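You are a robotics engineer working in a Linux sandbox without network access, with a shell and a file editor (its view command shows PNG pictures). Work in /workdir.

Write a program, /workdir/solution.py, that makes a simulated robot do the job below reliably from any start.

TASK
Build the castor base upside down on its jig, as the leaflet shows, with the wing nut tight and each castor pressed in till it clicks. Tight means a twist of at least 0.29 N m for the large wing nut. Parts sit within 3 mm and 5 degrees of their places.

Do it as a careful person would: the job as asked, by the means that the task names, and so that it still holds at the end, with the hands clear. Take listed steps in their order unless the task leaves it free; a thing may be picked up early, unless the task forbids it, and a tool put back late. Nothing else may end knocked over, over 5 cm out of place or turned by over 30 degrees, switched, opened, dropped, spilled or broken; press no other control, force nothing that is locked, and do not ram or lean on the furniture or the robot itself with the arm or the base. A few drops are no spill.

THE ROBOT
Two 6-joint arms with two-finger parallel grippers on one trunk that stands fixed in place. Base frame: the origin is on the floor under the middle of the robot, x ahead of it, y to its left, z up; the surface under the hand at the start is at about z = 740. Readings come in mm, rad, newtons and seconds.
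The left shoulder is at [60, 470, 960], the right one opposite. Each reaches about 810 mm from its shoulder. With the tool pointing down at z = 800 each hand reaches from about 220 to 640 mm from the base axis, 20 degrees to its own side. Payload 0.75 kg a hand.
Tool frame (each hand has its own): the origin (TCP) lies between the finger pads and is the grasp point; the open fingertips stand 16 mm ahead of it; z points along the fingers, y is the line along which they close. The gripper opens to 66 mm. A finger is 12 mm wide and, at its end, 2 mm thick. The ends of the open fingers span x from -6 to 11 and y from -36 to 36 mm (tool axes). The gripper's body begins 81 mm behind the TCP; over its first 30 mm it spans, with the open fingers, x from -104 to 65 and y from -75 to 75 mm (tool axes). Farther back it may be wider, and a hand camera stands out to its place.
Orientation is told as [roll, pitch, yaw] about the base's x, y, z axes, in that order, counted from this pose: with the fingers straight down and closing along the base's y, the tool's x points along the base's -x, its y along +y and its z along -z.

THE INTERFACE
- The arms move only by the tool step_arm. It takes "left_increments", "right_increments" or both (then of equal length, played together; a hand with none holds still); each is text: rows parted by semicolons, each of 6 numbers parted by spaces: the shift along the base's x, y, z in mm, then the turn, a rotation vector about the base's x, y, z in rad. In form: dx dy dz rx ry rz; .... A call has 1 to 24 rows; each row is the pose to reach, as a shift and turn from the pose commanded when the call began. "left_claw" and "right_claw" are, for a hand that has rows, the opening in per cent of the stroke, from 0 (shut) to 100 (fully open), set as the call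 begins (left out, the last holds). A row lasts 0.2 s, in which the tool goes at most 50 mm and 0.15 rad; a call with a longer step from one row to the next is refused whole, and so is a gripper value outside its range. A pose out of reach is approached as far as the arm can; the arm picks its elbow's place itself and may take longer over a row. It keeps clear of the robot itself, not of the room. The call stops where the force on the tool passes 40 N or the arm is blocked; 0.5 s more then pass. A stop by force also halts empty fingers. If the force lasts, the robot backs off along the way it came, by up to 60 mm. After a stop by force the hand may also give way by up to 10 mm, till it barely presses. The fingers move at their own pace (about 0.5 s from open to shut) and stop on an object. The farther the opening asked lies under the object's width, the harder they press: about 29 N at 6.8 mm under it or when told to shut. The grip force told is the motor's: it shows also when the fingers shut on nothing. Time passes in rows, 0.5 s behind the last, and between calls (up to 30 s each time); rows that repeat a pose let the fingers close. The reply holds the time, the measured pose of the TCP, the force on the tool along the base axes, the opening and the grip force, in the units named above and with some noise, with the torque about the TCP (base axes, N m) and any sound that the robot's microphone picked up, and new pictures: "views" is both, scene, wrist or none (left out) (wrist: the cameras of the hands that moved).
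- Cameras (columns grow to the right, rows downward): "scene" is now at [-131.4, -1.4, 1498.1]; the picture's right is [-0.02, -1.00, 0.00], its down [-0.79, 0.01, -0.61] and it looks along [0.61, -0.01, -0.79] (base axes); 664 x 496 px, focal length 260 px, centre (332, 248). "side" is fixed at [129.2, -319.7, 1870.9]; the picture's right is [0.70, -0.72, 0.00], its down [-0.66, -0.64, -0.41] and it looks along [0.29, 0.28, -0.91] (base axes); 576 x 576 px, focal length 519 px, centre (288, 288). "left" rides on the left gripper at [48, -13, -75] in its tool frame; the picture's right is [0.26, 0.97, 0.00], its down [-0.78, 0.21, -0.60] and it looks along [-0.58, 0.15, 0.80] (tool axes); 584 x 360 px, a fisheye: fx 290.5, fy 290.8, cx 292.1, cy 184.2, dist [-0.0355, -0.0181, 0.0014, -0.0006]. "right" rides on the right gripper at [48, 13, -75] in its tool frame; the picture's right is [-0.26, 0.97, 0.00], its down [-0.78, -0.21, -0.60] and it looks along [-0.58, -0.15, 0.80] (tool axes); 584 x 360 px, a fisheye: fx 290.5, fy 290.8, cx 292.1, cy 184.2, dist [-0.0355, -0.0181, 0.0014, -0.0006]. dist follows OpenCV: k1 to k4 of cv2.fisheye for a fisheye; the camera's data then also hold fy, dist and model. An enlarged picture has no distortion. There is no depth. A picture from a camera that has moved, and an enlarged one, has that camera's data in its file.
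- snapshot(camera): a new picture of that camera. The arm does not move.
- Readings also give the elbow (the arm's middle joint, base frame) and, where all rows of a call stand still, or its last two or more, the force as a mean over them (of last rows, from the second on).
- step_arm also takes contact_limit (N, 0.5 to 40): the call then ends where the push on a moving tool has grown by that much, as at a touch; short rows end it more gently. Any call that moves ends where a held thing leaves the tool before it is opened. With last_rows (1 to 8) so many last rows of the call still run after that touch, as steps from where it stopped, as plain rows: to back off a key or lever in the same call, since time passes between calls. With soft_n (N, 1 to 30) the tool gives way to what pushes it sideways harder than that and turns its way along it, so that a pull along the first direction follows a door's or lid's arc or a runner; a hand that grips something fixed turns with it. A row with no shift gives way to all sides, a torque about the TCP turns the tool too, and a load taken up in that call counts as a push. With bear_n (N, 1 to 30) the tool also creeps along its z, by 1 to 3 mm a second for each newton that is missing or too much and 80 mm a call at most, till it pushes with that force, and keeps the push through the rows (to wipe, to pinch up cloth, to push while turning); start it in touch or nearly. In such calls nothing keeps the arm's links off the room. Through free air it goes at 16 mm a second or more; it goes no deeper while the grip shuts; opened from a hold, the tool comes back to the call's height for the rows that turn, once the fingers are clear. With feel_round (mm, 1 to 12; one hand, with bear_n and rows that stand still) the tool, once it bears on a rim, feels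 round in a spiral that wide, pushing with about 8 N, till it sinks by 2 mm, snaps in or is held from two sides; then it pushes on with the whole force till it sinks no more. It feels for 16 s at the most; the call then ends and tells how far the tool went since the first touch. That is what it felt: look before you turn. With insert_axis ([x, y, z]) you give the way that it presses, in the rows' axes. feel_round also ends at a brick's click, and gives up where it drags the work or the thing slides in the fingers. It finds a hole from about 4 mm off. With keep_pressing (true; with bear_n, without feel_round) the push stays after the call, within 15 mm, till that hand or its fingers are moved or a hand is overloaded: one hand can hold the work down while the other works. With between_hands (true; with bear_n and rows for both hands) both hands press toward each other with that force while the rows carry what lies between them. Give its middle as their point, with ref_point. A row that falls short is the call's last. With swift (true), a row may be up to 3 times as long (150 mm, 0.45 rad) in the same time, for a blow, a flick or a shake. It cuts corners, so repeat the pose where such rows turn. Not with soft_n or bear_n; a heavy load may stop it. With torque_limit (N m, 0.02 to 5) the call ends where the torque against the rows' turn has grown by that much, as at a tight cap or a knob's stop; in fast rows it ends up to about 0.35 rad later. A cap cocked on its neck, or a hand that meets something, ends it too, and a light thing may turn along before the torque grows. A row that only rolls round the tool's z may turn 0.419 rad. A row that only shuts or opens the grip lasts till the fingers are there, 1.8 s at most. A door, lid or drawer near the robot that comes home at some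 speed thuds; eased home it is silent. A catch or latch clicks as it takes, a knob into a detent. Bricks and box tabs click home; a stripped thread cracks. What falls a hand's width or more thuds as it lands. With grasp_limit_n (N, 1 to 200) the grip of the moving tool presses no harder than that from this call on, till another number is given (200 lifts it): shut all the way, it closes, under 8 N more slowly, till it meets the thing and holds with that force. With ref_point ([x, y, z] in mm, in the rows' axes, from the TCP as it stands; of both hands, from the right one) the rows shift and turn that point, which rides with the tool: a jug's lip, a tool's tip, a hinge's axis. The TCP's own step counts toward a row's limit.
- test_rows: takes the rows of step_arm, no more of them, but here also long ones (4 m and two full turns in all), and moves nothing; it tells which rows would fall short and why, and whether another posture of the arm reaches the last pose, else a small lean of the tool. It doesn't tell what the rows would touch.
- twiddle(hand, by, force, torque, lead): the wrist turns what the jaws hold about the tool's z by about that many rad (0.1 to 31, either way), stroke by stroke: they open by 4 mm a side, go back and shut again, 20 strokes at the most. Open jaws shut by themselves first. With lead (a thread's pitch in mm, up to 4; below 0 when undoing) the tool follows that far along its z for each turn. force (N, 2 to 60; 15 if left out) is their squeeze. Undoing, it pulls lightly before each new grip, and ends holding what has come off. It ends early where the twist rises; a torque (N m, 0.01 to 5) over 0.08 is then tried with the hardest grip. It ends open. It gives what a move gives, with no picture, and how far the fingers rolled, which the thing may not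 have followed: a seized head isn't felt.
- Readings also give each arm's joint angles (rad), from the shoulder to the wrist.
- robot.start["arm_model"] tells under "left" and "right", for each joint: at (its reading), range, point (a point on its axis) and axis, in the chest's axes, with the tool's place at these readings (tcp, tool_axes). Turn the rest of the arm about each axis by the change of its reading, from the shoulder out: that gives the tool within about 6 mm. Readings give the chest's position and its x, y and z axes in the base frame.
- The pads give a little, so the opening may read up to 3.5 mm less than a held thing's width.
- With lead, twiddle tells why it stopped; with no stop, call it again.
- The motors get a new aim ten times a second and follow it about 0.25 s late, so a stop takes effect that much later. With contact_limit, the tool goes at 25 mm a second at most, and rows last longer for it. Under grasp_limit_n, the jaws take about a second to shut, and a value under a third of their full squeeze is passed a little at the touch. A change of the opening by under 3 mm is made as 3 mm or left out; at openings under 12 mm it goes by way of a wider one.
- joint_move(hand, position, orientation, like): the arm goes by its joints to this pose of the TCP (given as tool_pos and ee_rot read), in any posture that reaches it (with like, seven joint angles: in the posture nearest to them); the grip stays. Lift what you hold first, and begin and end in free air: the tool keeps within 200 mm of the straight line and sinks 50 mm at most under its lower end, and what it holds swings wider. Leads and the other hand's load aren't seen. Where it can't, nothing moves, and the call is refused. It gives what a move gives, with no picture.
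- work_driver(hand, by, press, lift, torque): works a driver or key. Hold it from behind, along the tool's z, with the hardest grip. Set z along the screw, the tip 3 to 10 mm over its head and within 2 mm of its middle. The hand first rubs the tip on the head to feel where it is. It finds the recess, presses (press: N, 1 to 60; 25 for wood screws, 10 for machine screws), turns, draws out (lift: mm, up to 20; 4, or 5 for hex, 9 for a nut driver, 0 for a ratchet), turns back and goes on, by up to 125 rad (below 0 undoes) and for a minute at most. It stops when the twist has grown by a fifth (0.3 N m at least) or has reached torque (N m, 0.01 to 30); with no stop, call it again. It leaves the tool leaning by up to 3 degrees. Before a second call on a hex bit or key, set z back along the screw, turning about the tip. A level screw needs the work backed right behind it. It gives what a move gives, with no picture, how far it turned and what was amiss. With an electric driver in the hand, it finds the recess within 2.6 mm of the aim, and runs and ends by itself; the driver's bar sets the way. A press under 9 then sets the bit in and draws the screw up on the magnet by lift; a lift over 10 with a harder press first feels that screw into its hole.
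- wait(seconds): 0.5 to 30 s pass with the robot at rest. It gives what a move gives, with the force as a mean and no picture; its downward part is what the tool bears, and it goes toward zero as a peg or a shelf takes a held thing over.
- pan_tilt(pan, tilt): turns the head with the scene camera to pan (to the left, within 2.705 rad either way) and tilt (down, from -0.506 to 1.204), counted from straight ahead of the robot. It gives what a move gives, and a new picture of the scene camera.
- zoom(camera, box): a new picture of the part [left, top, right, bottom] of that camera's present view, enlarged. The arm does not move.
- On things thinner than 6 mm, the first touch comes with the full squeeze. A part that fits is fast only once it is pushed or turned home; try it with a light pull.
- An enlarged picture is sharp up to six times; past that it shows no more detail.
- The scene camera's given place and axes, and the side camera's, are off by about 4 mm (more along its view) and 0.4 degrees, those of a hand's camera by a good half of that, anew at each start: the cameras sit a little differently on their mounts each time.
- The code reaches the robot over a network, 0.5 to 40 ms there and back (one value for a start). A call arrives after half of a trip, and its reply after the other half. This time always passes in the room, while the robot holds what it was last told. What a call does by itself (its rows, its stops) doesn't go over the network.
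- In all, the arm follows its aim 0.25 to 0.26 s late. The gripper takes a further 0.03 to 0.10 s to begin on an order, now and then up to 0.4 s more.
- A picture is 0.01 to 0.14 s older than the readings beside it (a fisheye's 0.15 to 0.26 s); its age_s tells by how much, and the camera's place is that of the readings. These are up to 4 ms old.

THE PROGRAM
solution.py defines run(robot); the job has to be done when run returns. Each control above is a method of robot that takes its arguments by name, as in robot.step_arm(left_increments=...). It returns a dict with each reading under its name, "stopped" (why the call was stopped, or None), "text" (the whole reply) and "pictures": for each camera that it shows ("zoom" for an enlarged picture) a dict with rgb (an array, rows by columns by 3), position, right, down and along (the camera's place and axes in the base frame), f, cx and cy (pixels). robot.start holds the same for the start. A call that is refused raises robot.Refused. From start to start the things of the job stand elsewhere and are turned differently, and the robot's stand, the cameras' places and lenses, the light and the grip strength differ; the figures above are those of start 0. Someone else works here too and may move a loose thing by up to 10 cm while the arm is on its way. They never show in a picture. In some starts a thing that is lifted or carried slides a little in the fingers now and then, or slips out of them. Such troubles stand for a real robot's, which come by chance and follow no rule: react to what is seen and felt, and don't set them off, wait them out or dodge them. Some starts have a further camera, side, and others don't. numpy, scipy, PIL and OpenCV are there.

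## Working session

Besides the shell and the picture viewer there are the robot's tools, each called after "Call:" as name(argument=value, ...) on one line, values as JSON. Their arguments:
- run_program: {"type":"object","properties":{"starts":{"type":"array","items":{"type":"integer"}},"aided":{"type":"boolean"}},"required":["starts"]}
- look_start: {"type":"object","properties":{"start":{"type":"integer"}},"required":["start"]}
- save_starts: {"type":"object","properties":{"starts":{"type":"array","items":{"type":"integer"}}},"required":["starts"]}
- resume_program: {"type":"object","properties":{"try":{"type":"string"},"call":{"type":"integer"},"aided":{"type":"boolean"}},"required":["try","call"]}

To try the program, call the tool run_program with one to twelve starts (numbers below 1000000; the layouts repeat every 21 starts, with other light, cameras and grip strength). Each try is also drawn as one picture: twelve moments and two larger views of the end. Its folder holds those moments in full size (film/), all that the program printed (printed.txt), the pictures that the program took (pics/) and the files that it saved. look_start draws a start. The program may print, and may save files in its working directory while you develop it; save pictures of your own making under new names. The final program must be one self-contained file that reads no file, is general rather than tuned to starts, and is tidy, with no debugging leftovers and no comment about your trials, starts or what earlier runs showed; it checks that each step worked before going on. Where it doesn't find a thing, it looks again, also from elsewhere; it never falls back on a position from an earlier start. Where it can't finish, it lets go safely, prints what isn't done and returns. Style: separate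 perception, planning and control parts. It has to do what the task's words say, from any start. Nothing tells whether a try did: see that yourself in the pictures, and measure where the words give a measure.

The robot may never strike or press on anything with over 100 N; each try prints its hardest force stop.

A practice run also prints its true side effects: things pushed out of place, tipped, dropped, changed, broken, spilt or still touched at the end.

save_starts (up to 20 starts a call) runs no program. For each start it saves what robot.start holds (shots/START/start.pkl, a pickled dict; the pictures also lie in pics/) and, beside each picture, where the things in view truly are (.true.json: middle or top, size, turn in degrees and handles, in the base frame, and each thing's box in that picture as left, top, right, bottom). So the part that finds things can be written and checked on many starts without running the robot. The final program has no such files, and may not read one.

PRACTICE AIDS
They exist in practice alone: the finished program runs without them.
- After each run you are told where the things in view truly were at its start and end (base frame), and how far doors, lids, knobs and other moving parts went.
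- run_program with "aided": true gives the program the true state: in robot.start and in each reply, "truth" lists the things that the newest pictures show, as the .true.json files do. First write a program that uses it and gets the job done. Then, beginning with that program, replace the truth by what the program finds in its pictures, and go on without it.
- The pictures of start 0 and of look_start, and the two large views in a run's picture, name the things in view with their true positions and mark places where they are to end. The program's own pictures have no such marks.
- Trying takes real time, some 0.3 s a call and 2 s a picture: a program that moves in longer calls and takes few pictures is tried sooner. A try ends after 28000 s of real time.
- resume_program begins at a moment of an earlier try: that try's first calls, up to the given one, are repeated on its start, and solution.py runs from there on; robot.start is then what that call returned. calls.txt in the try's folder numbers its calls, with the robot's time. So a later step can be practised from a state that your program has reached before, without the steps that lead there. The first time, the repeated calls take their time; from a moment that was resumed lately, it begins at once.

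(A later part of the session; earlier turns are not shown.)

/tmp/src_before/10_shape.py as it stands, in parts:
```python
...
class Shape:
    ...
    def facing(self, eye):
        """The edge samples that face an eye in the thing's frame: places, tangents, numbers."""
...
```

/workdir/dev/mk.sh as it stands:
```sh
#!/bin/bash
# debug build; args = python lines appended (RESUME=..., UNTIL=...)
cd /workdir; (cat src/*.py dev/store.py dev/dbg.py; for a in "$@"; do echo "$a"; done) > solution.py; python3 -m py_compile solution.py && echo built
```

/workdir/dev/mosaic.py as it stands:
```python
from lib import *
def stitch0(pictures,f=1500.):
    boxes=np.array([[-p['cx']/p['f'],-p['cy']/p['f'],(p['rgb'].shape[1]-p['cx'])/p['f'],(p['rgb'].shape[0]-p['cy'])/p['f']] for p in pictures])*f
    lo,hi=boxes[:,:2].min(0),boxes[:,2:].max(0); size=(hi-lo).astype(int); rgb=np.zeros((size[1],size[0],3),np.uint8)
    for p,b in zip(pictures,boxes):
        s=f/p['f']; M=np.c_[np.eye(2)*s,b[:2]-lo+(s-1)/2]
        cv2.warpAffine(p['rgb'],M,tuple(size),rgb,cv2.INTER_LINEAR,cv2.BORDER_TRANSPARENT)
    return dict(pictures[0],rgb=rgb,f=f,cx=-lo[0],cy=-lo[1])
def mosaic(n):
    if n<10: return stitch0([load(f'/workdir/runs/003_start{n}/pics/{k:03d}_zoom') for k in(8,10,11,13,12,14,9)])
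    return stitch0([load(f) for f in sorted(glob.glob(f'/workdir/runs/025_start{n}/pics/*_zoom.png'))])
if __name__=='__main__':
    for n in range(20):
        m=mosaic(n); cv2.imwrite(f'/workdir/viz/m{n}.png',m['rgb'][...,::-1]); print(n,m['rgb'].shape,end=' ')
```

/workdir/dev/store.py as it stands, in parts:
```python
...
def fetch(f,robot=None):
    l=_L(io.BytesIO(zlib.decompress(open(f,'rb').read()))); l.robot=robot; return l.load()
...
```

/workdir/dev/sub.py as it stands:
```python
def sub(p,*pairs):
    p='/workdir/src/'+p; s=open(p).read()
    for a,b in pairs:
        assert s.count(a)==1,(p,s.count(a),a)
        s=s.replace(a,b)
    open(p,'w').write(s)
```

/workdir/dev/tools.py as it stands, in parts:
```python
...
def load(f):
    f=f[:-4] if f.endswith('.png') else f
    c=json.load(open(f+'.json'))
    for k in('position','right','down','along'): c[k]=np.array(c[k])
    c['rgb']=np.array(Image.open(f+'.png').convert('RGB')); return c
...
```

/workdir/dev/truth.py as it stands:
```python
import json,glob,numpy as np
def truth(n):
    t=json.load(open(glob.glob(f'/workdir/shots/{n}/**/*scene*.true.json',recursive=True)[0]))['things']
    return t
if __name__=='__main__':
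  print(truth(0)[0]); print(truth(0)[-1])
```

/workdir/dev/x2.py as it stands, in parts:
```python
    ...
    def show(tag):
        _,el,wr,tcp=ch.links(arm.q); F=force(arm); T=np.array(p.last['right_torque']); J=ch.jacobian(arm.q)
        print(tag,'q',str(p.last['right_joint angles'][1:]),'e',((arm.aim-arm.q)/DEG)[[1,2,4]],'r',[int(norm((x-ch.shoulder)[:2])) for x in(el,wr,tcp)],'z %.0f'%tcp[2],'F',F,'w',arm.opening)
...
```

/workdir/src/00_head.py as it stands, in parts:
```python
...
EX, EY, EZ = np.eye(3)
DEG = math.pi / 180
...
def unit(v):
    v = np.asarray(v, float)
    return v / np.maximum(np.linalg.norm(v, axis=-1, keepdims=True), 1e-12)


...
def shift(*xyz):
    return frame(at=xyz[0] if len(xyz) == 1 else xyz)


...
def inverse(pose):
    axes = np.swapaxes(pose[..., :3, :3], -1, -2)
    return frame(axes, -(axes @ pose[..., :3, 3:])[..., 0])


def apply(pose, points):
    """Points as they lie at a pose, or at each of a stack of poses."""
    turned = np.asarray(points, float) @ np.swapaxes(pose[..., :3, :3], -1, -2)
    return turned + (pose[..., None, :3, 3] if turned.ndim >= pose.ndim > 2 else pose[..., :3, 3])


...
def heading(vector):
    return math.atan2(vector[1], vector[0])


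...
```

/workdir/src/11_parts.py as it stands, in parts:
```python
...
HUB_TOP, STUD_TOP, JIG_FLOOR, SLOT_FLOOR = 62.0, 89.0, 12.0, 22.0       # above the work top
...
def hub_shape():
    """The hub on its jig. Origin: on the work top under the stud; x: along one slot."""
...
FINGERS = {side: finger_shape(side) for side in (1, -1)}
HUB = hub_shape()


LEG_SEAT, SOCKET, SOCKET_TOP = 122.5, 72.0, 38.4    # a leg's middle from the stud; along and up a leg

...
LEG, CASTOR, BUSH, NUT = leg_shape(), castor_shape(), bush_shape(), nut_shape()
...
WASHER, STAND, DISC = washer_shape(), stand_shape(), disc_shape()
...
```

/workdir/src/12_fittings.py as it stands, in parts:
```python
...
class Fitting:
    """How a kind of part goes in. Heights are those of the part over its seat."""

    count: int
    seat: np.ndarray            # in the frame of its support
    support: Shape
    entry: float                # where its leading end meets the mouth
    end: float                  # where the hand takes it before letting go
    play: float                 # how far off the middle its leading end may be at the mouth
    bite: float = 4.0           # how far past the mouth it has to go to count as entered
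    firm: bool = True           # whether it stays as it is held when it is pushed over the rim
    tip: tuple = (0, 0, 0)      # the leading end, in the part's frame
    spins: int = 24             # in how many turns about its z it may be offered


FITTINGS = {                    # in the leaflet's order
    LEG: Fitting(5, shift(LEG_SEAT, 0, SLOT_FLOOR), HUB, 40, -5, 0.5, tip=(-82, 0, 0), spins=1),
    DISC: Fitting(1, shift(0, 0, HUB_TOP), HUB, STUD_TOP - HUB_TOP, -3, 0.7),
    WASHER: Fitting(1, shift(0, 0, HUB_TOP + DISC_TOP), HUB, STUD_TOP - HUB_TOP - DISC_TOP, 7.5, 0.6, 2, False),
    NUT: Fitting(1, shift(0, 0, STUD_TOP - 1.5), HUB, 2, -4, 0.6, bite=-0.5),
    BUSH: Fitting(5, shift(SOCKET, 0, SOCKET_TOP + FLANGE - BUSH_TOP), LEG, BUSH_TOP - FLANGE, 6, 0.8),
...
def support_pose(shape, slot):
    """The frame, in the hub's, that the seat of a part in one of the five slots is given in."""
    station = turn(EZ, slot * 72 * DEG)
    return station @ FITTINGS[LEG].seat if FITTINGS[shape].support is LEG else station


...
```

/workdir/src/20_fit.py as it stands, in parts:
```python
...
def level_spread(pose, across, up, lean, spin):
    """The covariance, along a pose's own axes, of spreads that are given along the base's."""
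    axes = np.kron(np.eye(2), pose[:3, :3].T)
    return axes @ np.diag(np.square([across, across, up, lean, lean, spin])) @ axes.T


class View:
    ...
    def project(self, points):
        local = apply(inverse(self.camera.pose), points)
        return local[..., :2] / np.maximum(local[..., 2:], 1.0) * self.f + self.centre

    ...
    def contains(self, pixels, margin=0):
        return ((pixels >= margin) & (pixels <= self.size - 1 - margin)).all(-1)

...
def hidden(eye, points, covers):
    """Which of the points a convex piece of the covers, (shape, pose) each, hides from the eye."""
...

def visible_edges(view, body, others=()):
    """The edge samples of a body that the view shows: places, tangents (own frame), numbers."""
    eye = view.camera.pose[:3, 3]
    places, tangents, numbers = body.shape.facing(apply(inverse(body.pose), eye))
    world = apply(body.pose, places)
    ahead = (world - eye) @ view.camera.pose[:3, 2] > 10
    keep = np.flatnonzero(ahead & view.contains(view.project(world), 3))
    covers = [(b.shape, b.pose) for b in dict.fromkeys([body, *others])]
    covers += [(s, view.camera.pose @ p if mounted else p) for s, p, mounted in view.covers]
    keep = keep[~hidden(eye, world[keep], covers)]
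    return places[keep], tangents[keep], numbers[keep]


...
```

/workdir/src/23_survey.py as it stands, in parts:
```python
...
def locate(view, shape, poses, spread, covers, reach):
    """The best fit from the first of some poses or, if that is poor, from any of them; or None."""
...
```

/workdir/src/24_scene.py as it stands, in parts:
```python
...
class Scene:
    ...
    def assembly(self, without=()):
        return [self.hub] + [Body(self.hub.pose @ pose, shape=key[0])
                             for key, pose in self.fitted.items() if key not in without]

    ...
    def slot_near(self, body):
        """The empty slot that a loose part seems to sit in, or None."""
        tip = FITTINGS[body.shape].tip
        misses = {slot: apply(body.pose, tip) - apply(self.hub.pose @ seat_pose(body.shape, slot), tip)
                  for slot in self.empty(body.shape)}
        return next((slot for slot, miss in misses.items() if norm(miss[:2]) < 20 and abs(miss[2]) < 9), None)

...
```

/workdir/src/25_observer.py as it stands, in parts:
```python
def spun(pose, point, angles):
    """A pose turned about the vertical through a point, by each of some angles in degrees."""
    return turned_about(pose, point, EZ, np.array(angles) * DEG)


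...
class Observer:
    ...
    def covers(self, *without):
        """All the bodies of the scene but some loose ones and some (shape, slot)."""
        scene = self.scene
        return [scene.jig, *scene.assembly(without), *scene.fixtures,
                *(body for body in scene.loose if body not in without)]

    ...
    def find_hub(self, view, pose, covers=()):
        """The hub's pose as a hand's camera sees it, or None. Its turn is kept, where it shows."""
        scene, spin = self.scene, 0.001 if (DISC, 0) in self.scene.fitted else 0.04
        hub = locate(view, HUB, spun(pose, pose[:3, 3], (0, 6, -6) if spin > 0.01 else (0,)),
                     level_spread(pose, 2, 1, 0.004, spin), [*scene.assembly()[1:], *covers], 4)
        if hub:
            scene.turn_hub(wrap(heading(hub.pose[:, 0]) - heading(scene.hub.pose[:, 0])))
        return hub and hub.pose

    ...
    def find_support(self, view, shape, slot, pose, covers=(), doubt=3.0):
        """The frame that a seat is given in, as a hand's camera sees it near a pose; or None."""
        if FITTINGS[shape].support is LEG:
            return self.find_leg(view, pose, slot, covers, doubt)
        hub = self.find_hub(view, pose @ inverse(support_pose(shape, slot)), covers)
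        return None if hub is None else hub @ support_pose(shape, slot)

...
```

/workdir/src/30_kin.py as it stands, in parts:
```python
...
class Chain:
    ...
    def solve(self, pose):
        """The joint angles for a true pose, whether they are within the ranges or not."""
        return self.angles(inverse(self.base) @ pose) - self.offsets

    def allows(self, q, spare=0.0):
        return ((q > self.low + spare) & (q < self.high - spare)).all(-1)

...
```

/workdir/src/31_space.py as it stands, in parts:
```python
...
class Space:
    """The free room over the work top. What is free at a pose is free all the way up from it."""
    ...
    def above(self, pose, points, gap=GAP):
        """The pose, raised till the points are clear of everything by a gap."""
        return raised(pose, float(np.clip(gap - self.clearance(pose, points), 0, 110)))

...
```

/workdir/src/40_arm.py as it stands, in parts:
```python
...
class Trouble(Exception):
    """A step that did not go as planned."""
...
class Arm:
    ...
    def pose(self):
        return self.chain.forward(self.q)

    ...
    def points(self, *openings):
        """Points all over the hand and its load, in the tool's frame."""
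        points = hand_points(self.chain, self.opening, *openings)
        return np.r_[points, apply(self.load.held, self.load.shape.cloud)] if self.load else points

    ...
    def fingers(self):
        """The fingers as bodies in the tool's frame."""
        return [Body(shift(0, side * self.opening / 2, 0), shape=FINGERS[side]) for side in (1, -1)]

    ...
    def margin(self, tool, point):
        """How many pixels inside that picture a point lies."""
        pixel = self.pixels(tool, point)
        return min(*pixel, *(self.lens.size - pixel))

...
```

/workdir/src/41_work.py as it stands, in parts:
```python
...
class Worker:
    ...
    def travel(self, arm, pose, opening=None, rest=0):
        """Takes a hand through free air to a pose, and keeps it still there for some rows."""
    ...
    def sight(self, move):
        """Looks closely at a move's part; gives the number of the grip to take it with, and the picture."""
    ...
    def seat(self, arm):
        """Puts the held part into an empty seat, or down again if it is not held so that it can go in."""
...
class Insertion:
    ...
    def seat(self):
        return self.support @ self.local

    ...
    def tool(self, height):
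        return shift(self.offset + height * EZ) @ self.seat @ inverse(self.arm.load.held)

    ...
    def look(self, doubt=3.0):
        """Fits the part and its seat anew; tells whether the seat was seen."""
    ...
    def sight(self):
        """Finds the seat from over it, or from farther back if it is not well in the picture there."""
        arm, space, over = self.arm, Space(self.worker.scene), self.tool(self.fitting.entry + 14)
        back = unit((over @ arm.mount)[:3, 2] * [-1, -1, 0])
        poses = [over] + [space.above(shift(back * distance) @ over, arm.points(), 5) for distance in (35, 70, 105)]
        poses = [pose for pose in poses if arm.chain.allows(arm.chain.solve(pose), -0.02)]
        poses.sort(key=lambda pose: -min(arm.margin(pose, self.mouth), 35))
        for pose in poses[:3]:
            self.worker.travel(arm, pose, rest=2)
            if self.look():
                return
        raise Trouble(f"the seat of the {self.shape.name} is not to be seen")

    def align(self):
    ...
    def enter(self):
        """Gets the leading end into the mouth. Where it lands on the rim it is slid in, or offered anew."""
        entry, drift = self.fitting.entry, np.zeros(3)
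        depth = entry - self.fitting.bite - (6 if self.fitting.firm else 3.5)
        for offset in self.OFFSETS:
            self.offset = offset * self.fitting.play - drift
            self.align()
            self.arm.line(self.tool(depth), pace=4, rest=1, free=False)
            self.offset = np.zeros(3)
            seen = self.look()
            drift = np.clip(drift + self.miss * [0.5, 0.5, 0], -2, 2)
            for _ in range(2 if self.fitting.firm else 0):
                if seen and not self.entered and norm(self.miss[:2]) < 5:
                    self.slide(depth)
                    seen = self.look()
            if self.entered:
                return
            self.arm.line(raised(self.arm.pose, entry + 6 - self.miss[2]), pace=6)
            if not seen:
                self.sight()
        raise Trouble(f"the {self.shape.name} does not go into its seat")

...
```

```bash
cd /workdir; cat dev/lib.py; cat > dev/li3.py <<'EOF'
from lib import *
import glob
for run in sys.argv[1:]:
    for f in sorted(glob.glob(run+'/o/*_seated_slot.pkl')):
        o,v,a=fetch(f); body=a[0]
        if body.shape is not LEG: continue
        slot=o.scene.slot_near(body)
        if slot is None: continue
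        s=o.find_support(v,LEG,slot,o.scene.hub.pose@support_pose(LEG,slot),[body])
        if s is None: continue
        rel=inverse(s@FITTINGS[LEG].seat)@body.pose
        print(run[-10:],f[-20:-16],'head',apply(rel,(-82,0,0))+[82,0,0],'yaw %.1f'%(heading(rel[:,0])/DEG),flush=True)
EOF
cd dev; OMP_NUM_THREADS=1 python3 li3.py ../runs/038* ../runs/036_start42 ../runs/036_start68 2>&1 | tail -40
```

```text
import glob,sys
sys.path.insert(0,'/workdir/dev')
for _f in sorted(glob.glob('/workdir/src/*.py')): exec(compile(open(_f).read(),_f,'exec'))
exec(compile(open('/workdir/dev/store.py').read(),'store','exec'))
from tools import load,pics,tile,rect
import pickle,json,time,os
def draw(view,bodies,scale=1,crop=None,gamma=1,pad=15):
    im=cv2.resize((255*(view.rgb/255.)**gamma).astype(np.uint8),None,fx=scale,fy=scale,interpolation=cv2.INTER_CUBIC); allp=[]
    for b in bodies:
        pl,tg,_=visible_edges(view,b,bodies)
        if not len(pl): continue
        px,n,_=edge_pixels(view,b,pl,tg); o,t=match_edges(view,px,n,1.)
        if crop is None or crop is True or b is crop: allp.append(px)
        for p,tt in zip(px,t):
            q=(p+.5)*scale-.5
            cv2.circle(im,(int(round(q[0])),int(round(q[1]))),1,(0,255,0) if tt>.4 else (255,0,0),-1)
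    if crop is not None and allp:
        a=np.vstack(allp); lo=np.maximum((a.min(0)-pad)*scale,0).astype(int); hi=((a.max(0)+pad)*scale).astype(int)
        im=im[lo[1]:hi[1],lo[0]:hi[0]]
    return im
def shapefit(build,P,sight,free,iters=6,widths=(3,2,1.3,1,1,1),prior=3.):
    """build(P)->dict name->Shape; sight: [(view,[bodies with .kind])]; fits params `free` with all poses"""
    for it in range(iters):
        S=build(P)
        for v,g in sight:
            for b in g: b.shape=S[b.kind]
        dS=[build({**P,k:P[k]+1e-3}) for k in free]
        bodies=[b for b in dict.fromkeys(b for v,g in sight for b in(v.camera,*g)) if b.spread is not None]
        sl={b:slice(6*i,6*i+6) for i,b in enumerate(bodies)}; n=6*len(bodies); N=np.zeros((n+len(free),)*2); g_=np.zeros(len(N))
        N[n:,n:]=np.eye(len(free))/prior**2; w=widths[min(it,len(widths)-1)]; res=[]
        for b in bodies:
            W=np.linalg.inv(b.spread); N[sl[b],sl[b]]=W; g_[sl[b]]=W@untwist(inverse(b.pose)@b.guess)
        for v,g in sight:
            for b in g:
                pl,tg,num=visible_edges(v,b,g)
                if not len(pl): continue
                px,nm,loc=edge_pixels(v,b,pl,tg); o,t=match_edges(v,px,nm,w)
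                s=np.c_[nm,-(nm*loc[:,:2]).sum(1)/loc[:,2]]*v.f/loc[:,2:]
                J=np.zeros((len(pl),len(N))); own=s@(v.camera.pose[:3,:3].T@b.pose[:3,:3])
                if v.camera in sl: J[:,sl[v.camera]]=np.c_[-s,np.cross(s,loc)]
                if b in sl: J[:,sl[b]]=np.c_[own,np.cross(pl,own)]
                eye=apply(inverse(b.pose),v.camera.pose[:3,3])
                for k,d in enumerate(dS):
                    p2,_,n2=d[b.kind].facing(eye); m=dict(zip(n2,p2))
                    dp=np.array([m.get(i,p)-p for i,p in zip(num,pl)])/1e-3; dp[np.abs(dp).max(1)>500]=0
                    J[:,n+k]=(dp*own).sum(1)
                Wt=J.T*(t/w**2); N+=Wt@J; g_+=Wt@o; res.append(np.c_[o,t])
        C=np.linalg.inv(N); st=C@g_
        for b in bodies: b.pose=b.pose@twist(st[sl[b]])
        for k,name in enumerate(free): P[name]+=st[n+k]
    r=np.vstack(res); print('rms',np.sqrt((r[:,0]**2*r[:,1]).sum()/r[:,1].sum()).round(3),'trust',r[:,1].mean().round(2))
    print({k:(round(float(P[k]),2),round(float(np.sqrt(C[n+i,n+i])),2)) for i,k in enumerate(free)})
    S=build(P)
    for v,g in sight:
        for b in g: b.shape=S[b.kind]
    return S
def kb(kind,S,pose,spread=None):
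    b=Body(pose,spread,S[kind]); b.kind=kind; return b
38_start52 0187 head [ 0.609 -0.163  1.062] yaw 0.1
38_start52 0230 head [-0.029 -0.11   0.576] yaw -0.3
38_start52 0287 head [0.44  0.563 0.54 ] yaw -0.3
38_start52 0360 head [ 0.921 -0.147  0.631] yaw 0.4
38_start52 0427 head [0.771 0.054 0.785] yaw 0.1
38_start53 0182 head [ 0.318 -0.002  0.318] yaw -0.3
38_start53 0338 head [ 0.336 -0.049  0.237] yaw 0.7
38_start53 0409 head [0.479 0.316 0.412] yaw 0.6
38_start53 0472 head [0.428 0.102 0.333] yaw 0.7
38_start53 0555 head [0.373 0.2   0.384] yaw 0.8
38_start64 0329 head [-0.01  -0.147  0.707] yaw 0.6
38_start64 0365 head [0.77  0.231 1.414] yaw 0.4
38_start64 0422 head [ 0.302 -0.022  0.608] yaw 1.0
38_start64 0469 head [ 0.308 -0.18   0.567] yaw 0.7
38_start64 0553 head [0.826 0.055 1.571] yaw 0.3
38_start70 0124 head [0.021 0.185 0.484] yaw -0.3
38_start70 0280 head [0.339 0.293 0.594] yaw -0.5
38_start70 0319 head [ 0.709 -0.183  0.687] yaw 0.8
38_start70 0369 head [ 0.335 -0.147  0.496] yaw 0.8
38_start70 0440 head [ 0.334 -0.019  0.548] yaw 0.9
36_start42 0123 head [0.77  0.209 1.221] yaw -0.1
36_start42 0164 head [0.79  0.121 0.521] yaw 1.3
36_start42 0243 head [1.194 0.16  1.77 ] yaw -0.0
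36_start42 0281 head [0.41  0.302 1.203] yaw -0.3
36_start42 0324 head [0.147 0.004 0.724] yaw -0.4
36_start68 0103 head [0.218 0.447 0.86 ] yaw -0.4
36_start68 0181 head [0.487 0.223 1.23 ] yaw 0.2
36_start68 0219 head [ 0.006 -0.479  0.429] yaw -0.3
36_start68 0299 head [0.314 0.192 0.889] yaw 0.1
36_start68 0369 head [ 0.564 -0.09   1.056] yaw 0.3
```

```bash
cd /workdir; cat src/31_space.py; grep -n "def observe" -A48 src/2*.py | cut -d- -f3- | head -120
```

```text
def box_points(xs, ys, zs):
    """Points on the faces of a box."""
    grid = np.array(list(itertools.product(
        *(np.linspace(low, high, 2 + (high - low) // 20) for low, high in (xs, ys, zs)))))
    return grid[((grid == grid.min(0)) | (grid == grid.max(0))).any(1)]


FINGER_POINTS = np.array([
    (x, y, TIP[2] - back) for back in (0, 3, 6, 10, 15, 21, 28, 36, 46, 61, 78)
    for x in np.linspace(-1.5 - 0.35 * min(back, 61), 9 + 0.3 * min(back, 61), 3 + back // 20)
    for y in (0.1 * min(back, 61), min(2 + 0.39 * back, 23))])
PALM_POINTS = np.vstack([           # of the right hand: its rail, its two cameras and its wrist
    box_points((-28, 28), (-80, 80), (-112, -75)), box_points((39, 69), (-1, 29), (-98, -67)),
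    box_points((-110, -57), (-27, 27), (-138, -92)), box_points((-42, 42), (-42, 42), (-240, -170))[::2]])


def hand_points(chain, *openings):
    """Points all over a hand, in the tool's frame, with the fingers at each of some openings."""
    fingers = [(FINGER_POINTS + EY * opening / 2) * [1, side, 1] for opening in openings for side in (1, -1)]
    return np.vstack([PALM_POINTS * [1, -chain.outward, 1], *fingers])


def look_pose(tool):
    """Where the hand's camera has a good view of what the tool is to grip."""
    return tool @ shift(10, 0, -65)


def view_pose(arm, point, side, rise, distance, roll=0.0):
    """The tool's pose for a wide view of a point: from so far to the side of the arm's own way to it."""
    sight = np.array([-math.sin(22 * DEG), 0, math.cos(22 * DEG)])
    axes = (rot(EZ * (heading(point - arm.chain.shoulder) + side * DEG)) @ rot(EY * (rise - 68) * DEG)
            @ DOWN @ rot(EZ * roll * DEG))
    return frame(axes, point - axes @ (arm.mount[:3, 3] + sight * distance))


def park_pose(chain):
    """Where a hand is out of the other's way and out of the head's view."""
    return frame(rot(EZ * 0.3 * chain.outward) @ DOWN, (330, 550 * chain.outward, 1080))


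class Space:
    """The free room over the work top. What is free at a pose is free all the way up from it."""

    PRICES = {0: 4.0, 2: 2.0, 4: 0.8, 8: 0.25, 12: 0.0}     # of a hand with so many mm round it
    MARGIN, GAP = 12, 20                                    # beside and under a hand on its way
    DETOURS = sorted(itertools.product(np.arange(0, 0.9, 0.04), (0, 0.2, 0.45, 0.7)),
                     key=lambda detour: detour[0] + 0.3 * detour[1])

    def __init__(self, scene, without=(), assembly=True):
        bodies = scene.loose + scene.fixtures + (scene.assembly() if assembly else [])
        self.relief = Relief([body for body in bodies if body not in without], scene.ground)
        self.maps = {}

    def heights(self, margin):
        if margin not in self.maps:
            self.maps[margin] = self.relief.widened(margin)
        return self.maps[margin]

    def clearance(self, poses, points, margin=MARGIN):
        """How high some points, at each pose, are over whatever is near them."""
        world = apply(poses, points)
        return (world[..., 2] - self.heights(margin)[Relief.cells(world)]).min(-1)

    def crowding(self, poses, points):
        """The price of each pose for the narrowness round some points; infinite where they hit."""
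        prices = np.full(len(poses), np.inf)
        for first in range(0, len(poses), 1000):
            world = apply(poses[first:first + 1000], points)
            cells = np.ravel_multi_index(Relief.cells(world), Relief.SIZE)
            for margin, price in self.PRICES.items():
                room = (world[..., 2] - self.heights(margin).take(cells)).min(1)
                prices[first:first + 1000][room > margin / 4] = price
        return prices

    def rate(self, chain, tools, openings, widths, mass):
        """The cost of gripping or letting go at each of some tool poses, coming from above."""
        steep = -tools[:, 2, 2]
        costs = np.where((steep > 0.45) & (abs(tools[:, 2, 1]) < 0.3), 1 - steep, np.inf)
        able = np.flatnonzero(np.isfinite(costs))
        q = chain.solve(tools[able])
        costs[able] += chain.strain(q, mass)
        for other in (raised(tools[able], 70), look_pose(tools[able])):
            near = chain.solve(other)
            costs[able[~chain.allows(near, 0.04) | (abs(near - q).max(1) > 0.8)]] = np.inf
        jaws = np.broadcast_to(np.c_[openings, widths], (len(tools), 2))
        for pair in np.unique(jaws[np.isfinite(costs)], axis=0):
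            able = np.isfinite(costs) & (jaws == pair).all(1)
            costs[able] += self.crowding(tools[able], hand_points(chain, *pair))
        return costs

    def above(self, pose, points, gap=GAP):
        """The pose, raised till the points are clear of everything by a gap."""
        return raised(pose, float(np.clip(gap - self.clearance(pose, points), 0, 110)))

    def climb(self, chain, q, points, mass=0.0):
        """The joint angles on the way up from q, as far as is needed and within reach."""
        pose, path = chain.forward(q), [q]
        rise = self.above(pose, points)[2, 3] - pose[2, 3]
        for height in np.linspace(0, rise, 1 + math.ceil((rise - 2) / 28))[1:]:
            higher = chain.toward(raised(pose, height), path[-1], mass)
            miss = difference(chain.forward(higher), raised(pose, height))
            if norm(miss[:3]) > 8 or abs(higher - path[-1]).max() > 0.6:
                break
            path.append(higher)
        return path

    def route(self, chain, start, end, points, mass):
        """Joint angles from start to end: up, across as low as is safe, and down; or None."""
        up, down = self.climb(chain, start, points, mass), self.climb(chain, end, points)
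        ends = np.array([up[-1], down[-1]])
        spare = np.clip(chain.reserve(up[-1], mass) - 0.1, 0.3, 1.2)       # wherever the shoulder rises
        for margin in (self.MARGIN, 4, 0):
            least = min(self.GAP - 6, self.clearance(chain.forward(ends), points, margin).min() - 4)
            for path in self.crossings(chain, *ends, burdened=spare < 1.2) if least > 0 else ():
                rising = path[:-1][np.diff(path[:, 1]) < 0]
                if (chain.allows(path[1:-1], -0.05).all() and (chain.reserve(rising, mass) > spare).all()
                        and self.clearance(chain.forward(path), points, margin).min() > least):
                    return [*up[1:], *path[3::3], *down[-2::-1]]
        return None

    def crossings(self, chain, start, end, burdened):
        """The ways across, the lowest first. A burdened arm may first tuck its hand in sideways."""
        for lift, fold in self.DETOURS:
            yield self.arch(chain, start, end, np.array([0, -lift, fold, 0, 0, 0]))
        for side in sorted((1, -1), key=lambda side: -side * start[3]) if burdened else ():
            tucking = start[None]
            for joint, angle in ((2, min(start[2], 0.63)), (3, 1.45 * side), (4, 2.0)):
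                goal = np.where(np.arange(6) == joint, angle, tucking[-1])
                tucking = np.r_[tucking, self.arch(chain, tucking[-1], goal, 0)[1:]]
            for lift, fold in self.DETOURS[::3]:
                yield np.r_[tucking, self.arch(chain, tucking[-1], end, np.array([0, -lift, fold, 0, 0, 0]))[1:]]

    @staticmethod
    def arch(chain, start, end, bulge):
        """Joint angles from start to end, with a bulge between: three for each row of a move."""
        def sampled(count):
            share = np.linspace(0, 1, count + 1)[:, None]
            return start + (end - start) * share + bulge * np.minimum(4 * np.minimum(share, 1 - share), 1)
        coarse = sampled(8)
        poses = chain.reading(coarse)
        steps = np.array([difference(a, b) for a, b in zip(poses[1:], poses)])
        rows = max(np.linalg.norm(steps[:, :3], axis=1).max() / 40, abs(np.diff(coarse, axis=0)).max() / 0.22,
                   np.linalg.norm(steps[:, 3:], axis=1).max() / 0.125) * 8
        return sampled(3 * max(1, math.ceil(rows)))
src/23_survey.py:84:def observe(view, shape, pose, spread, covers=(), reach=0, widths=(5, 3, 2, 1.3, 1, 1)):
    """A shape fitted to a view, from a pose that may be off by reach, among some other bodies."""
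    body, others = Body(pose, spread, shape), view.covers
    view.covers = others + [(cover.shape, cover.pose, False) for cover in covers]
    if reach:
        depth = apply(inverse(view.camera.pose) @ pose, shape.middle)[2]
        offset, _ = best_offset(view, [body], reach * view.f / depth)
        body.pose = shift(view.camera.pose[:3, :2] @ offset * depth / view.f) @ pose
    fit([(view, [body])], widths)
    view.covers = others
    return body


def best_of(bodies):
    return max(bodies, key=lambda body: body.evidence)


def look_alikes(view, body, covers):
    """For a castor whose wheels fit, the likeliest poses with its fork turned about them."""
    if body.shape is not CASTOR or body.support < 0.42:
        return []
    covers = [other for other in covers if norm(other.centre - body.centre) < other.shape.radius + 70]
    width = max(1.5, 0.7 * view.f / norm(body.centre - view.camera.pose[:3, 3]))
    forks = [best_of(observe(view, CASTOR_FORK, pose, None, covers, widths=(width,)) for pose in group)
             for group in body.pose @ SWIVELS]
    return [fork.pose for fork in sorted(forks, key=lambda fork: -fork.evidence)[:3]]


def locate(view, shape, poses, spread, covers, reach):
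    """The best fit from the first of some poses or, if that is poor, from any of them; or None."""
    covers = [body for body in covers if norm(body.centre - poses[0][:3, 3]) < body.shape.radius + 170]
    widths = (8, 5, 3, 2, 1.3, 1, 1)
    fits = [observe(view, shape, poses[0], spread, covers),
            observe(view, shape, poses[0], spread, covers, reach, widths)]
    if best_of(fits).support < 0.64:
        fits += [observe(view, shape, pose, spread, covers, reach, widths) for pose in poses[1:]]
    if best_of(fits).support < 0.68:
        fits += [observe(view, shape, pose, level_spread(pose, 3, 1.5, 0.06, 0.15), covers)
                 for pose in look_alikes(view, best_of(fits), covers)]
    body = best_of(fits)
    return body if body.support > 0.5 and body.seen > 20 else None


def find_hub(view):
    """The hub on its jig, anywhere before the robot, or None."""
    box = np.array(list(itertools.product((350, 720), (-300, 300), [TABLE + 45])))
    matches = EdgeMap(view).search(HUB, resting(HUB, [EZ], 12, 5), outlined(view, [box]), 6)
    hubs = [observe(view, HUB, pose, level_spread(pose, 8, 8, 0.007, 0.2), widths=(8, 5, 3, 2, 1.3, 1, 1))
            for _, poses in matches[:2] for pose in poses[:1]]
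```

```bash
cd /workdir; cat > dev/li4.py <<'EOF'
from lib import *
for f in ['038_start64/o/0117','038_start53/o/0150','038_start53/o/0290','038_start52/o/0270','036_start42/o/0100','038_start52/o/0176']:
    import glob
    run,_,n=f.split('/'); fs=sorted(glob.glob(f'../runs/{run}/o/*_find_support.pkl')); f=min(fs,key=lambda s:abs(int(s[-21:-17])-int(n)))
    o,v,a=fetch(f); shape,slot,sup,covers=a[:4]
    if shape is not LEG: print('not leg',f); continue
    leg=covers[0]; seat=sup@FITTINGS[LEG].seat
    base=shift(seat[:3,3]+54*EZ-leg.pose[:3,3]); cam0=base@v.camera.pose; leg0=base@leg.pose
    print(f,'cam in slot frame',apply(inverse(sup),cam0[:3,3]))
    E=HUB.edges; top=E[(E[:,2]>61.9)&(E[:,2]<62.1)&(np.hypot(E[:,0],E[:,1])<57)][:,:3]
    world=apply(sup,top)
    for rise in (0,20,45):
      for back in (0,35):
        row=[]
        for side in (-60,-45,-30,0,30,45,60):
            T=shift(sup[:3,:3]@[back,side,rise]); cam=T@cam0
            cov=[(LEG,T@leg0)]+[(s,cam@p) for s,p,m in v.covers]+[(b.shape,b.pose) for b in o.scene.assembly()[1:]]
            local=apply(inverse(cam),world); px=unit(local[:,:2])*np.arccos(unit(local)[:,2:])*290+[292,184]
            ok=(px>10).all(1)&(px<[574,350]).all(1)&~hidden(cam[:3,3],world,cov)
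            row.append(ok.sum())
        print('  rise',rise,'back',back,*['%4d'%r for r in row],'of',len(top))
EOF
cd dev; OMP_NUM_THREADS=1 python3 li4.py
```

```text
../runs/038_start64/o/0117_find_support.pkl cam in slot frame [159.285  14.492 154.155]
  rise 0 back 0   92   81   66   16   13   34   48 of 195
  rise 0 back 35   53   30    3    4   16   10   13 of 195
  rise 20 back 0  121   98   77   40   24   39   57 of 195
  rise 20 back 35   82   78   52    8    2    4   30 of 195
  rise 45 back 0  165  128  104   58    8   25   57 of 195
  rise 45 back 35  117   96   77   37    5   19   39 of 195
../runs/038_start53/o/0149_find_support.pkl cam in slot frame [165.742  12.473 146.685]
  rise 0 back 0   88   81   60   15   16   37   49 of 195
  rise 0 back 35   37   19    1    3    6    5    9 of 195
  rise 20 back 0  119   95   77   40   23   39   61 of 195
  rise 20 back 35   79   77   53   11    6   15   36 of 195
  rise 45 back 0  166  131  107   58    4   19   54 of 195
  rise 45 back 35  120   99   78   39    2   13   43 of 195
../runs/038_start53/o/0289_find_support.pkl cam in slot frame [167.253  12.148 147.429]
  rise 0 back 0   94   80   66   20   16   37   52 of 195
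  rise 0 back 35   50   31    8    2    6    5    9 of 195
  rise 20 back 0  125  100   82   39   23   39   62 of 195
  rise 20 back 35   84   80   58   15    7   15   36 of 195
  rise 45 back 0  161  132  105   57    4   21   55 of 195
  rise 45 back 35  130  102   81   39    1   17   45 of 195
../runs/038_start52/o/0270_find_support.pkl cam in slot frame [165.155  13.162 148.021]
  rise 0 back 0   90   81   59   15   15   35   47 of 195
  rise 0 back 35   36   18    1    3    8    5   10 of 195
  rise 20 back 0  119   94   77   39   22   39   58 of 195
  rise 20 back 35   81   73   52   12    5   14   32 of 195
  rise 45 back 0  164  130  107   58    4   19   54 of 195
  rise 45 back 35  121   98   77   39    2   13   40 of 195
../runs/036_start42/o/0100_find_support.pkl cam in slot frame [127.561  12.667 188.202]
  rise 0 back 0   39   24   19   59   54   37   33 of 195
  rise 0 back 35   48   50   57  105  124   91   79 of 195
  rise 20 back 0   54   35   15   17   25   22   33 of 195
  rise 20 back 35   35   34   31   78   94   66   53 of 195
  rise 45 back 0   70   57   34    7   18   31   29 of 195
  rise 45 back 35   31   21    7   19   39   37   21 of 195
../runs/038_start52/o/0174_find_support.pkl cam in slot frame [133.847 -12.999 177.92 ]
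  rise 0 back 0   27   22   31   21   11   25   36 of 195
  rise 0 back 35   71   82  112   90   44   38   38 of 195
  rise 20 back 0   36   30   22    9   26   45   61 of 195
  rise 20 back 35   28   40   49   22    9   20   28 of 195
  rise 45 back 0   43   25   10   11   46   67   73 of 195
  rise 45 back 35   22   35   18   12    8   17   26 of 195
```

```bash
cd /workdir/dev; cat > /tmp/e.py <<'EOF'
import sys; sys.path.insert(0,'/workdir/dev')
from sub import sub
sub('11_parts.py',('LEG_SEAT, SOCKET, SOCKET_TOP = 122.5,','LEG_SEAT, SOCKET, SOCKET_TOP = 123.1,'),
 ('HUB = hub_shape()\n','''HUB = hub_shape()
SLOT_RIMS = HUB.edges[(HUB.edges[:, 2] == HUB_TOP) & (np.hypot(*HUB.edges[:, :2].T) < 57), :3]
'''))
sub('12_fittings.py',('''    spins: int = 24 ''','''    lead: tuple = (0, 0, 0)     # how far off the middle it is offered, to the side where it cannot jam
    spins: int = 24 '''),('tip=(-82, 0, 0), spins=1)','tip=(-82, 0, 0), lead=(0.6, 0, 0), spins=1)'))
sub('20_fit.py',('''def visible_edges(view, body, others=()):
    """The edge samples of a body that the view shows: places, tangents (own frame), numbers."""
    eye = view.camera.pose[:3, 3]
    places, tangents, numbers = body.shape.facing(apply(inverse(body.pose), eye))
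    world = apply(body.pose, places)
    ahead = (world - eye) @ view.camera.pose[:3, 2] > 10
    keep = np.flatnonzero(ahead & view.contains(view.project(world), 3))
    covers = [(b.shape, b.pose) for b in dict.fromkeys([body, *others])]
    covers += [(s, view.camera.pose @ p if mounted else p) for s, p, mounted in view.covers]
    keep = keep[~hidden(eye, world[keep], covers)]
    return places[keep], tangents[keep], numbers[keep]
''','''def in_sight(view, points, bodies):
    """The numbers of the points that the view shows, past some bodies and its own covers."""
    eye = view.camera.pose[:3, 3]
    ahead = (points - eye) @ view.camera.pose[:3, 2] > 10
    keep = np.flatnonzero(ahead & view.contains(view.project(points), 3))
    covers = [(b.shape, b.pose) for b in dict.fromkeys(bodies)]
    covers += [(s, view.camera.pose @ p if mounted else p) for s, p, mounted in view.covers]
    return keep[~hidden(eye, points[keep], covers)]


def visible_edges(view, body, others=()):
    """The edge samples of a body that the view shows: places, tangents (own frame), numbers."""
    places, tangents, numbers = body.shape.facing(apply(inverse(body.pose), view.camera.pose[:3, 3]))
    keep = in_sight(view, apply(body.pose, places), [body, *others])
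    return places[keep], tangents[keep], numbers[keep]
'''))
sub('25_observer.py',('''        """The hub's pose as a hand's camera sees it, or None. Its turn is kept, where it shows."""
        scene, spin = self.scene, 0.001 if (DISC, 0) in self.scene.fitted else 0.04
        hub = locate(view, HUB, spun(pose, pose[:3, 3], (0, 6, -6) if spin > 0.01 else (0,)),
                     level_spread(pose, 2, 1, 0.004, spin), [*scene.assembly()[1:], *covers], 4)
''','''        """The hub's pose as a hand's camera sees it, or None. Its turn is measured where its slots show."""
        scene, covers = self.scene, [*self.scene.assembly()[1:], *covers]
        slotted = (DISC, 0) not in scene.fitted and len(in_sight(view, apply(pose, SLOT_RIMS), covers)) > 40
        hub = locate(view, HUB, spun(pose, pose[:3, 3], (0, 6, -6) if slotted else (0,)),
                     level_spread(pose, 2, 1, 0.004, 0.04 if slotted else 0.001), covers, 4)
'''))
sub('41_work.py',('''        """Finds the seat from over it, or from farther back if it is not well in the picture there."""
        arm, space, over = self.arm, Space(self.worker.scene), self.tool(self.fitting.entry + 14)
        back = unit((over @ arm.mount)[:3, 2] * [-1, -1, 0])
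        poses = [over] + [space.above(shift(back * distance) @ over, arm.points(), 5) for distance in (35, 70, 105)]
        poses = [pose for pose in poses if arm.chain.allows(arm.chain.solve(pose), -0.02)]
        poses.sort(key=lambda pose: -min(arm.margin(pose, self.mouth), 35))
        for pose in poses[:3]:
            self.worker.travel(arm, pose, rest=2)
            if self.look():
                return
        raise Trouble(f"the seat of the {self.shape.name} is not to be seen")
''','''        """Finds the seat from over it, or from behind or beside that if it does not show well there."""
        arm, space, over = self.arm, Space(self.worker.scene), self.tool(self.fitting.entry + 14)
        back = unit((over @ arm.mount)[:3, 2] * [-1, -1, 0])
        steps = [back * distance for distance in (35, 70, 105)]
        steps += [np.cross(EZ, back) * side + EZ * rise for rise in (0, 20) for side in (50, -50)]
        poses = [over] + [space.above(shift(step) @ over, arm.points(), 5) for step in steps]
        poses = [pose for pose in poses if arm.chain.allows(arm.chain.solve(pose), -0.02)]
        for pose in sorted(poses, key=self.outlook, reverse=True)[:3]:
            self.worker.travel(arm, pose, rest=2)
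            if self.look():
                return
        raise Trouble(f"the seat of the {self.shape.name} is not to be seen")

    def outlook(self, tool):
        """How well the camera sees the seat from a tool pose. A leg must not hide the hub's slots."""
        arm, rims = self.arm, apply(self.worker.scene.hub.pose, SLOT_RIMS)
        merit = min(arm.margin(tool, self.mouth), 35)
        if self.shape is LEG:
            covers = [(LEG, tool @ arm.load.held), *((finger.shape, tool @ finger.pose) for finger in arm.fingers())]
            merit += min((~hidden((tool @ arm.mount)[:3, 3], rims, covers)).sum(), 80)
        return merit
'''),
('''            self.offset = offset * self.fitting.play - drift
''','''            self.offset = self.support[:3, :3] @ self.fitting.lead + offset * play - drift
'''),
('''        entry, drift = self.fitting.entry, np.zeros(3)
''','''        entry, play, drift = self.fitting.entry, self.fitting.play, np.zeros(3)
'''),
('[0.5, 0.5, 0], -2, 2)','[0.5, 0.5, 0], -2.5 * play, 2.5 * play)'),
('''            if not seen:
                self.sight()
''','''            if not seen or self.shape is LEG:       # which may have turned the hub
                self.sight()
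'''))
EOF
python3 /tmp/e.py; grep -n "in_sight" ../src/*.py; cat all.sh; OMP_NUM_THREADS=1 python3 -c "
from lib import *
print(len(SLOT_RIMS))"
```

```text
../src/20_fit.py:104:def in_sight(view, points, bodies):
../src/20_fit.py:117:    keep = in_sight(view, apply(body.pose, places), [body, *others])
../src/25_observer.py:195:        slotted = (DISC, 0) not in scene.fitted and len(in_sight(view, apply(pose, SLOT_RIMS), covers)) > 40
../src/32_grips.py:46:    def head_in_sight(extra):
../src/32_grips.py:50:        yield fan((-45, 0, 24), [EY], -EZ, tilts, 34.6, room, cost, head_in_sight(0))
../src/32_grips.py:51:        yield fan((-20, 0, 22), [EY], -EZ, tilts, 32.6, room, cost, head_in_sight(0.6))
../src/32_grips.py:60:    def stem_in_sight(extra):
../src/32_grips.py:64:            yield fan(AXLE - 2 * EZ, [EX], side * EY, [-side * tilt], 45.4, 19, 0, stem_in_sight(extra), True)
#!/bin/bash
cd /workdir/dev; export OMP_NUM_THREADS=1
A=(${@:-$(seq 0 19)}); h=$(( (${#A[@]}+1)/2 ))
(python3 mock.py ${A[@]:0:$h} > /tmp/a.txt 2>&1 &  python3 mock.py ${A[@]:$h} > /tmp/b.txt 2>&1; wait); cat /tmp/a.txt /tmp/b.txt | sed 's/np.float64//g; s/np.float32//g' | cut -c1-250
195
```

```bash
cd /workdir; time dev/all.sh 0 1 3 7 10 11; cat dev/reg.py | head -40
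```

```text
0 ok t 862 cpu 33 calls 545 pics 125 stage 5 turns 8 tuck 0 {'bush': 1.05, 'leg': 0.95, 'cast': 0.99, 'clam': 1.16, 'wash': 0.82, 'wing': 1.14}
1 ok t 862 cpu 37 calls 556 pics 129 stage 7 turns 6 tuck 0 {'bush': 0.93, 'leg': 0.76, 'cast': 1.06, 'clam': 1.2, 'wash': 0.94, 'wing': 1.17}
3 ok t 944 cpu 32 calls 579 pics 128 stage 6 turns 8 tuck 2 {'cast': 1.07, 'leg': 0.93, 'clam': 1.16, 'wash': 1.05, 'wing': 1.05, 'bush': 0.73}
7 ok t 823 cpu 27 calls 513 pics 120 stage 4 turns 6 tuck 0 {'bush': 0.97, 'leg': 0.91, 'cast': 1.09, 'clam': 1.29, 'wash': 0.94, 'wing': 1.17}
10 ok t 853 cpu 29 calls 527 pics 123 stage 5 turns 6 tuck 0 {'bush': 0.64, 'leg': 0.93, 'clam': 1.24, 'wash': 1.0, 'wing': 1.06, 'cast': 1.04}
11 ok t 1005 cpu 45 calls 633 pics 139 stage 10 turns 7 tuck 1 {'bush': 0.87, 'leg': 0.94, 'cast': 1.01, 'clam': 1.51, 'wash': 1.12, 'wing': 1.02}
import sys; sys.path.insert(0,'/workdir/dev')
from mosaic import *
from truth import truth
NAMES={'stool leg':LEG,'castor bush':BUSH,'clamp disc':DISC,'clamp washer':WASHER,'stool castor':CASTOR}
def check(tag,n,sc,t0):
    out=[]; left=list(sc.loose)
    for t in truth(n%21):
        s=NAMES.get(t['name'])
        if s:
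            m=np.array(t['centre']); bs=[b for b in left if b.shape is s]
            b=min(bs,key=lambda b:norm(b.centre-m)) if bs else None
            d=norm(b.centre-m) if b else 999
            if d>(17 if s is CASTOR else 9): out.append((s.name,m.round().tolist(),round(d)))
    t=sc.top-sc.centre
    print(tag,'%.0fs'%(time.time()-t0),'top',t[:,0].min().round(),t[:,0].max().round(),t[:,1].min().round(),t[:,1].max().round(),'area %.2f'%(cv2.contourArea(np.float32(np.c_[t[:,0].clip(None,340),t[:,1]]))/595/1200),'fix',len(sc.fixtures),'miss',{s.name:c for s,c in sc.missing().items() if c},out,'weak',[(b.shape.name,round(b.support,2)) for b in sc.loose if b.support<.6],flush=True)
for a in sys.argv[1:]:
    t0=time.time()
    if a.isdigit():
        n=int(a); v=View(mosaic(n)); sc=Scene(Body(pickle.load(open(f'/workdir/dev/scene{n}.pkl','rb'))['hub'],shape=HUB)); Observer(sc).overview(v)
    else:
        n=int(a.split('start')[1]); o,v,_=fetch(sorted(glob.glob(a+'/o/*overview*'))[0]); sc=o.scene; sc.phantoms=[]; o.overview(v)
    check(a,n,sc,t0)
real	1m43.023s
user	3m17.243s
sys	0m5.223s
```

```bash
cd /workdir/dev; export OMP_NUM_THREADS=1; (python3 reg.py ../runs/035* ../runs/036_start42 ../runs/036_start43 0 2 4 > /tmp/r1.txt 2>&1 & python3 reg.py ../runs/038* ../runs/036_start49 ../runs/036_start68 6 8 9 > /tmp/r2.txt 2>&1; wait); cat /tmp/r1.txt /tmp/r2.txt | cut -c1-220; cd ..; dev/mk.sh "Job.TROUBLES=10"
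```

```text
../runs/035_start24 8s top -255.0 421.0 -599.0 599.0 area 1.00 fix 4 miss {} [] weak []
../runs/035_start34 7s top -257.0 434.0 -599.0 599.0 area 1.00 fix 4 miss {} [] weak []
../runs/035_start39 7s top -256.0 431.0 -599.0 599.0 area 1.00 fix 4 miss {} [] weak []
../runs/035_start47 7s top -260.0 431.0 -601.0 600.0 area 1.00 fix 4 miss {} [('bush', [712.0, -389.0, 752.0], 9), ('clamp disc', [764.0, -290.0, 748.0], 9)] weak []
../runs/036_start42 7s top -257.0 437.0 -601.0 600.0 area 1.00 fix 4 miss {} [] weak []
../runs/036_start43 7s top -262.0 447.0 -602.0 601.0 area 1.00 fix 4 miss {} [('bush', [543.0, -489.0, 765.0], 9), ('bush', [655.0, -466.0, 752.0], 9)] weak []
0 7s top -256.0 428.0 -601.0 598.0 area 0.98 fix 4 miss {} [] weak []
2 7s top -255.0 441.0 -601.0 599.0 area 0.99 fix 4 miss {} [('leg', [346.0, 357.0, 760.0], 9)] weak []
4 7s top -256.0 441.0 -602.0 599.0 area 1.00 fix 4 miss {} [] weak []
../runs/038_start52 8s top -255.0 441.0 -600.0 598.0 area 1.00 fix 4 miss {} [('bush', [749.0, -429.0, 752.0], 9)] weak []
../runs/038_start53 10s top -255.0 440.0 -599.0 598.0 area 1.00 fix 4 miss {} [] weak []
../runs/038_start64 7s top -261.0 443.0 -601.0 601.0 area 1.00 fix 4 miss {} [] weak []
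../runs/038_start70 7s top -254.0 433.0 -600.0 598.0 area 1.00 fix 4 miss {} [] weak []
../runs/036_start49 8s top -254.0 439.0 -600.0 598.0 area 1.00 fix 4 miss {} [] weak [('bush', 0.59)]
../runs/036_start68 8s top -259.0 431.0 -601.0 600.0 area 1.00 fix 4 miss {} [('bush', [712.0, -389.0, 752.0], 9), ('clamp disc', [764.0, -290.0, 748.0], 9)] weak []
6 7s top -254.0 433.0 -600.0 598.0 area 0.98 fix 4 miss {} [] weak []
8 7s top -254.0 434.0 -600.0 598.0 area 0.98 fix 4 miss {} [] weak []
9 7s top -255.0 441.0 -600.0 600.0 area 0.99 fix 4 miss {} [] weak []
built
```

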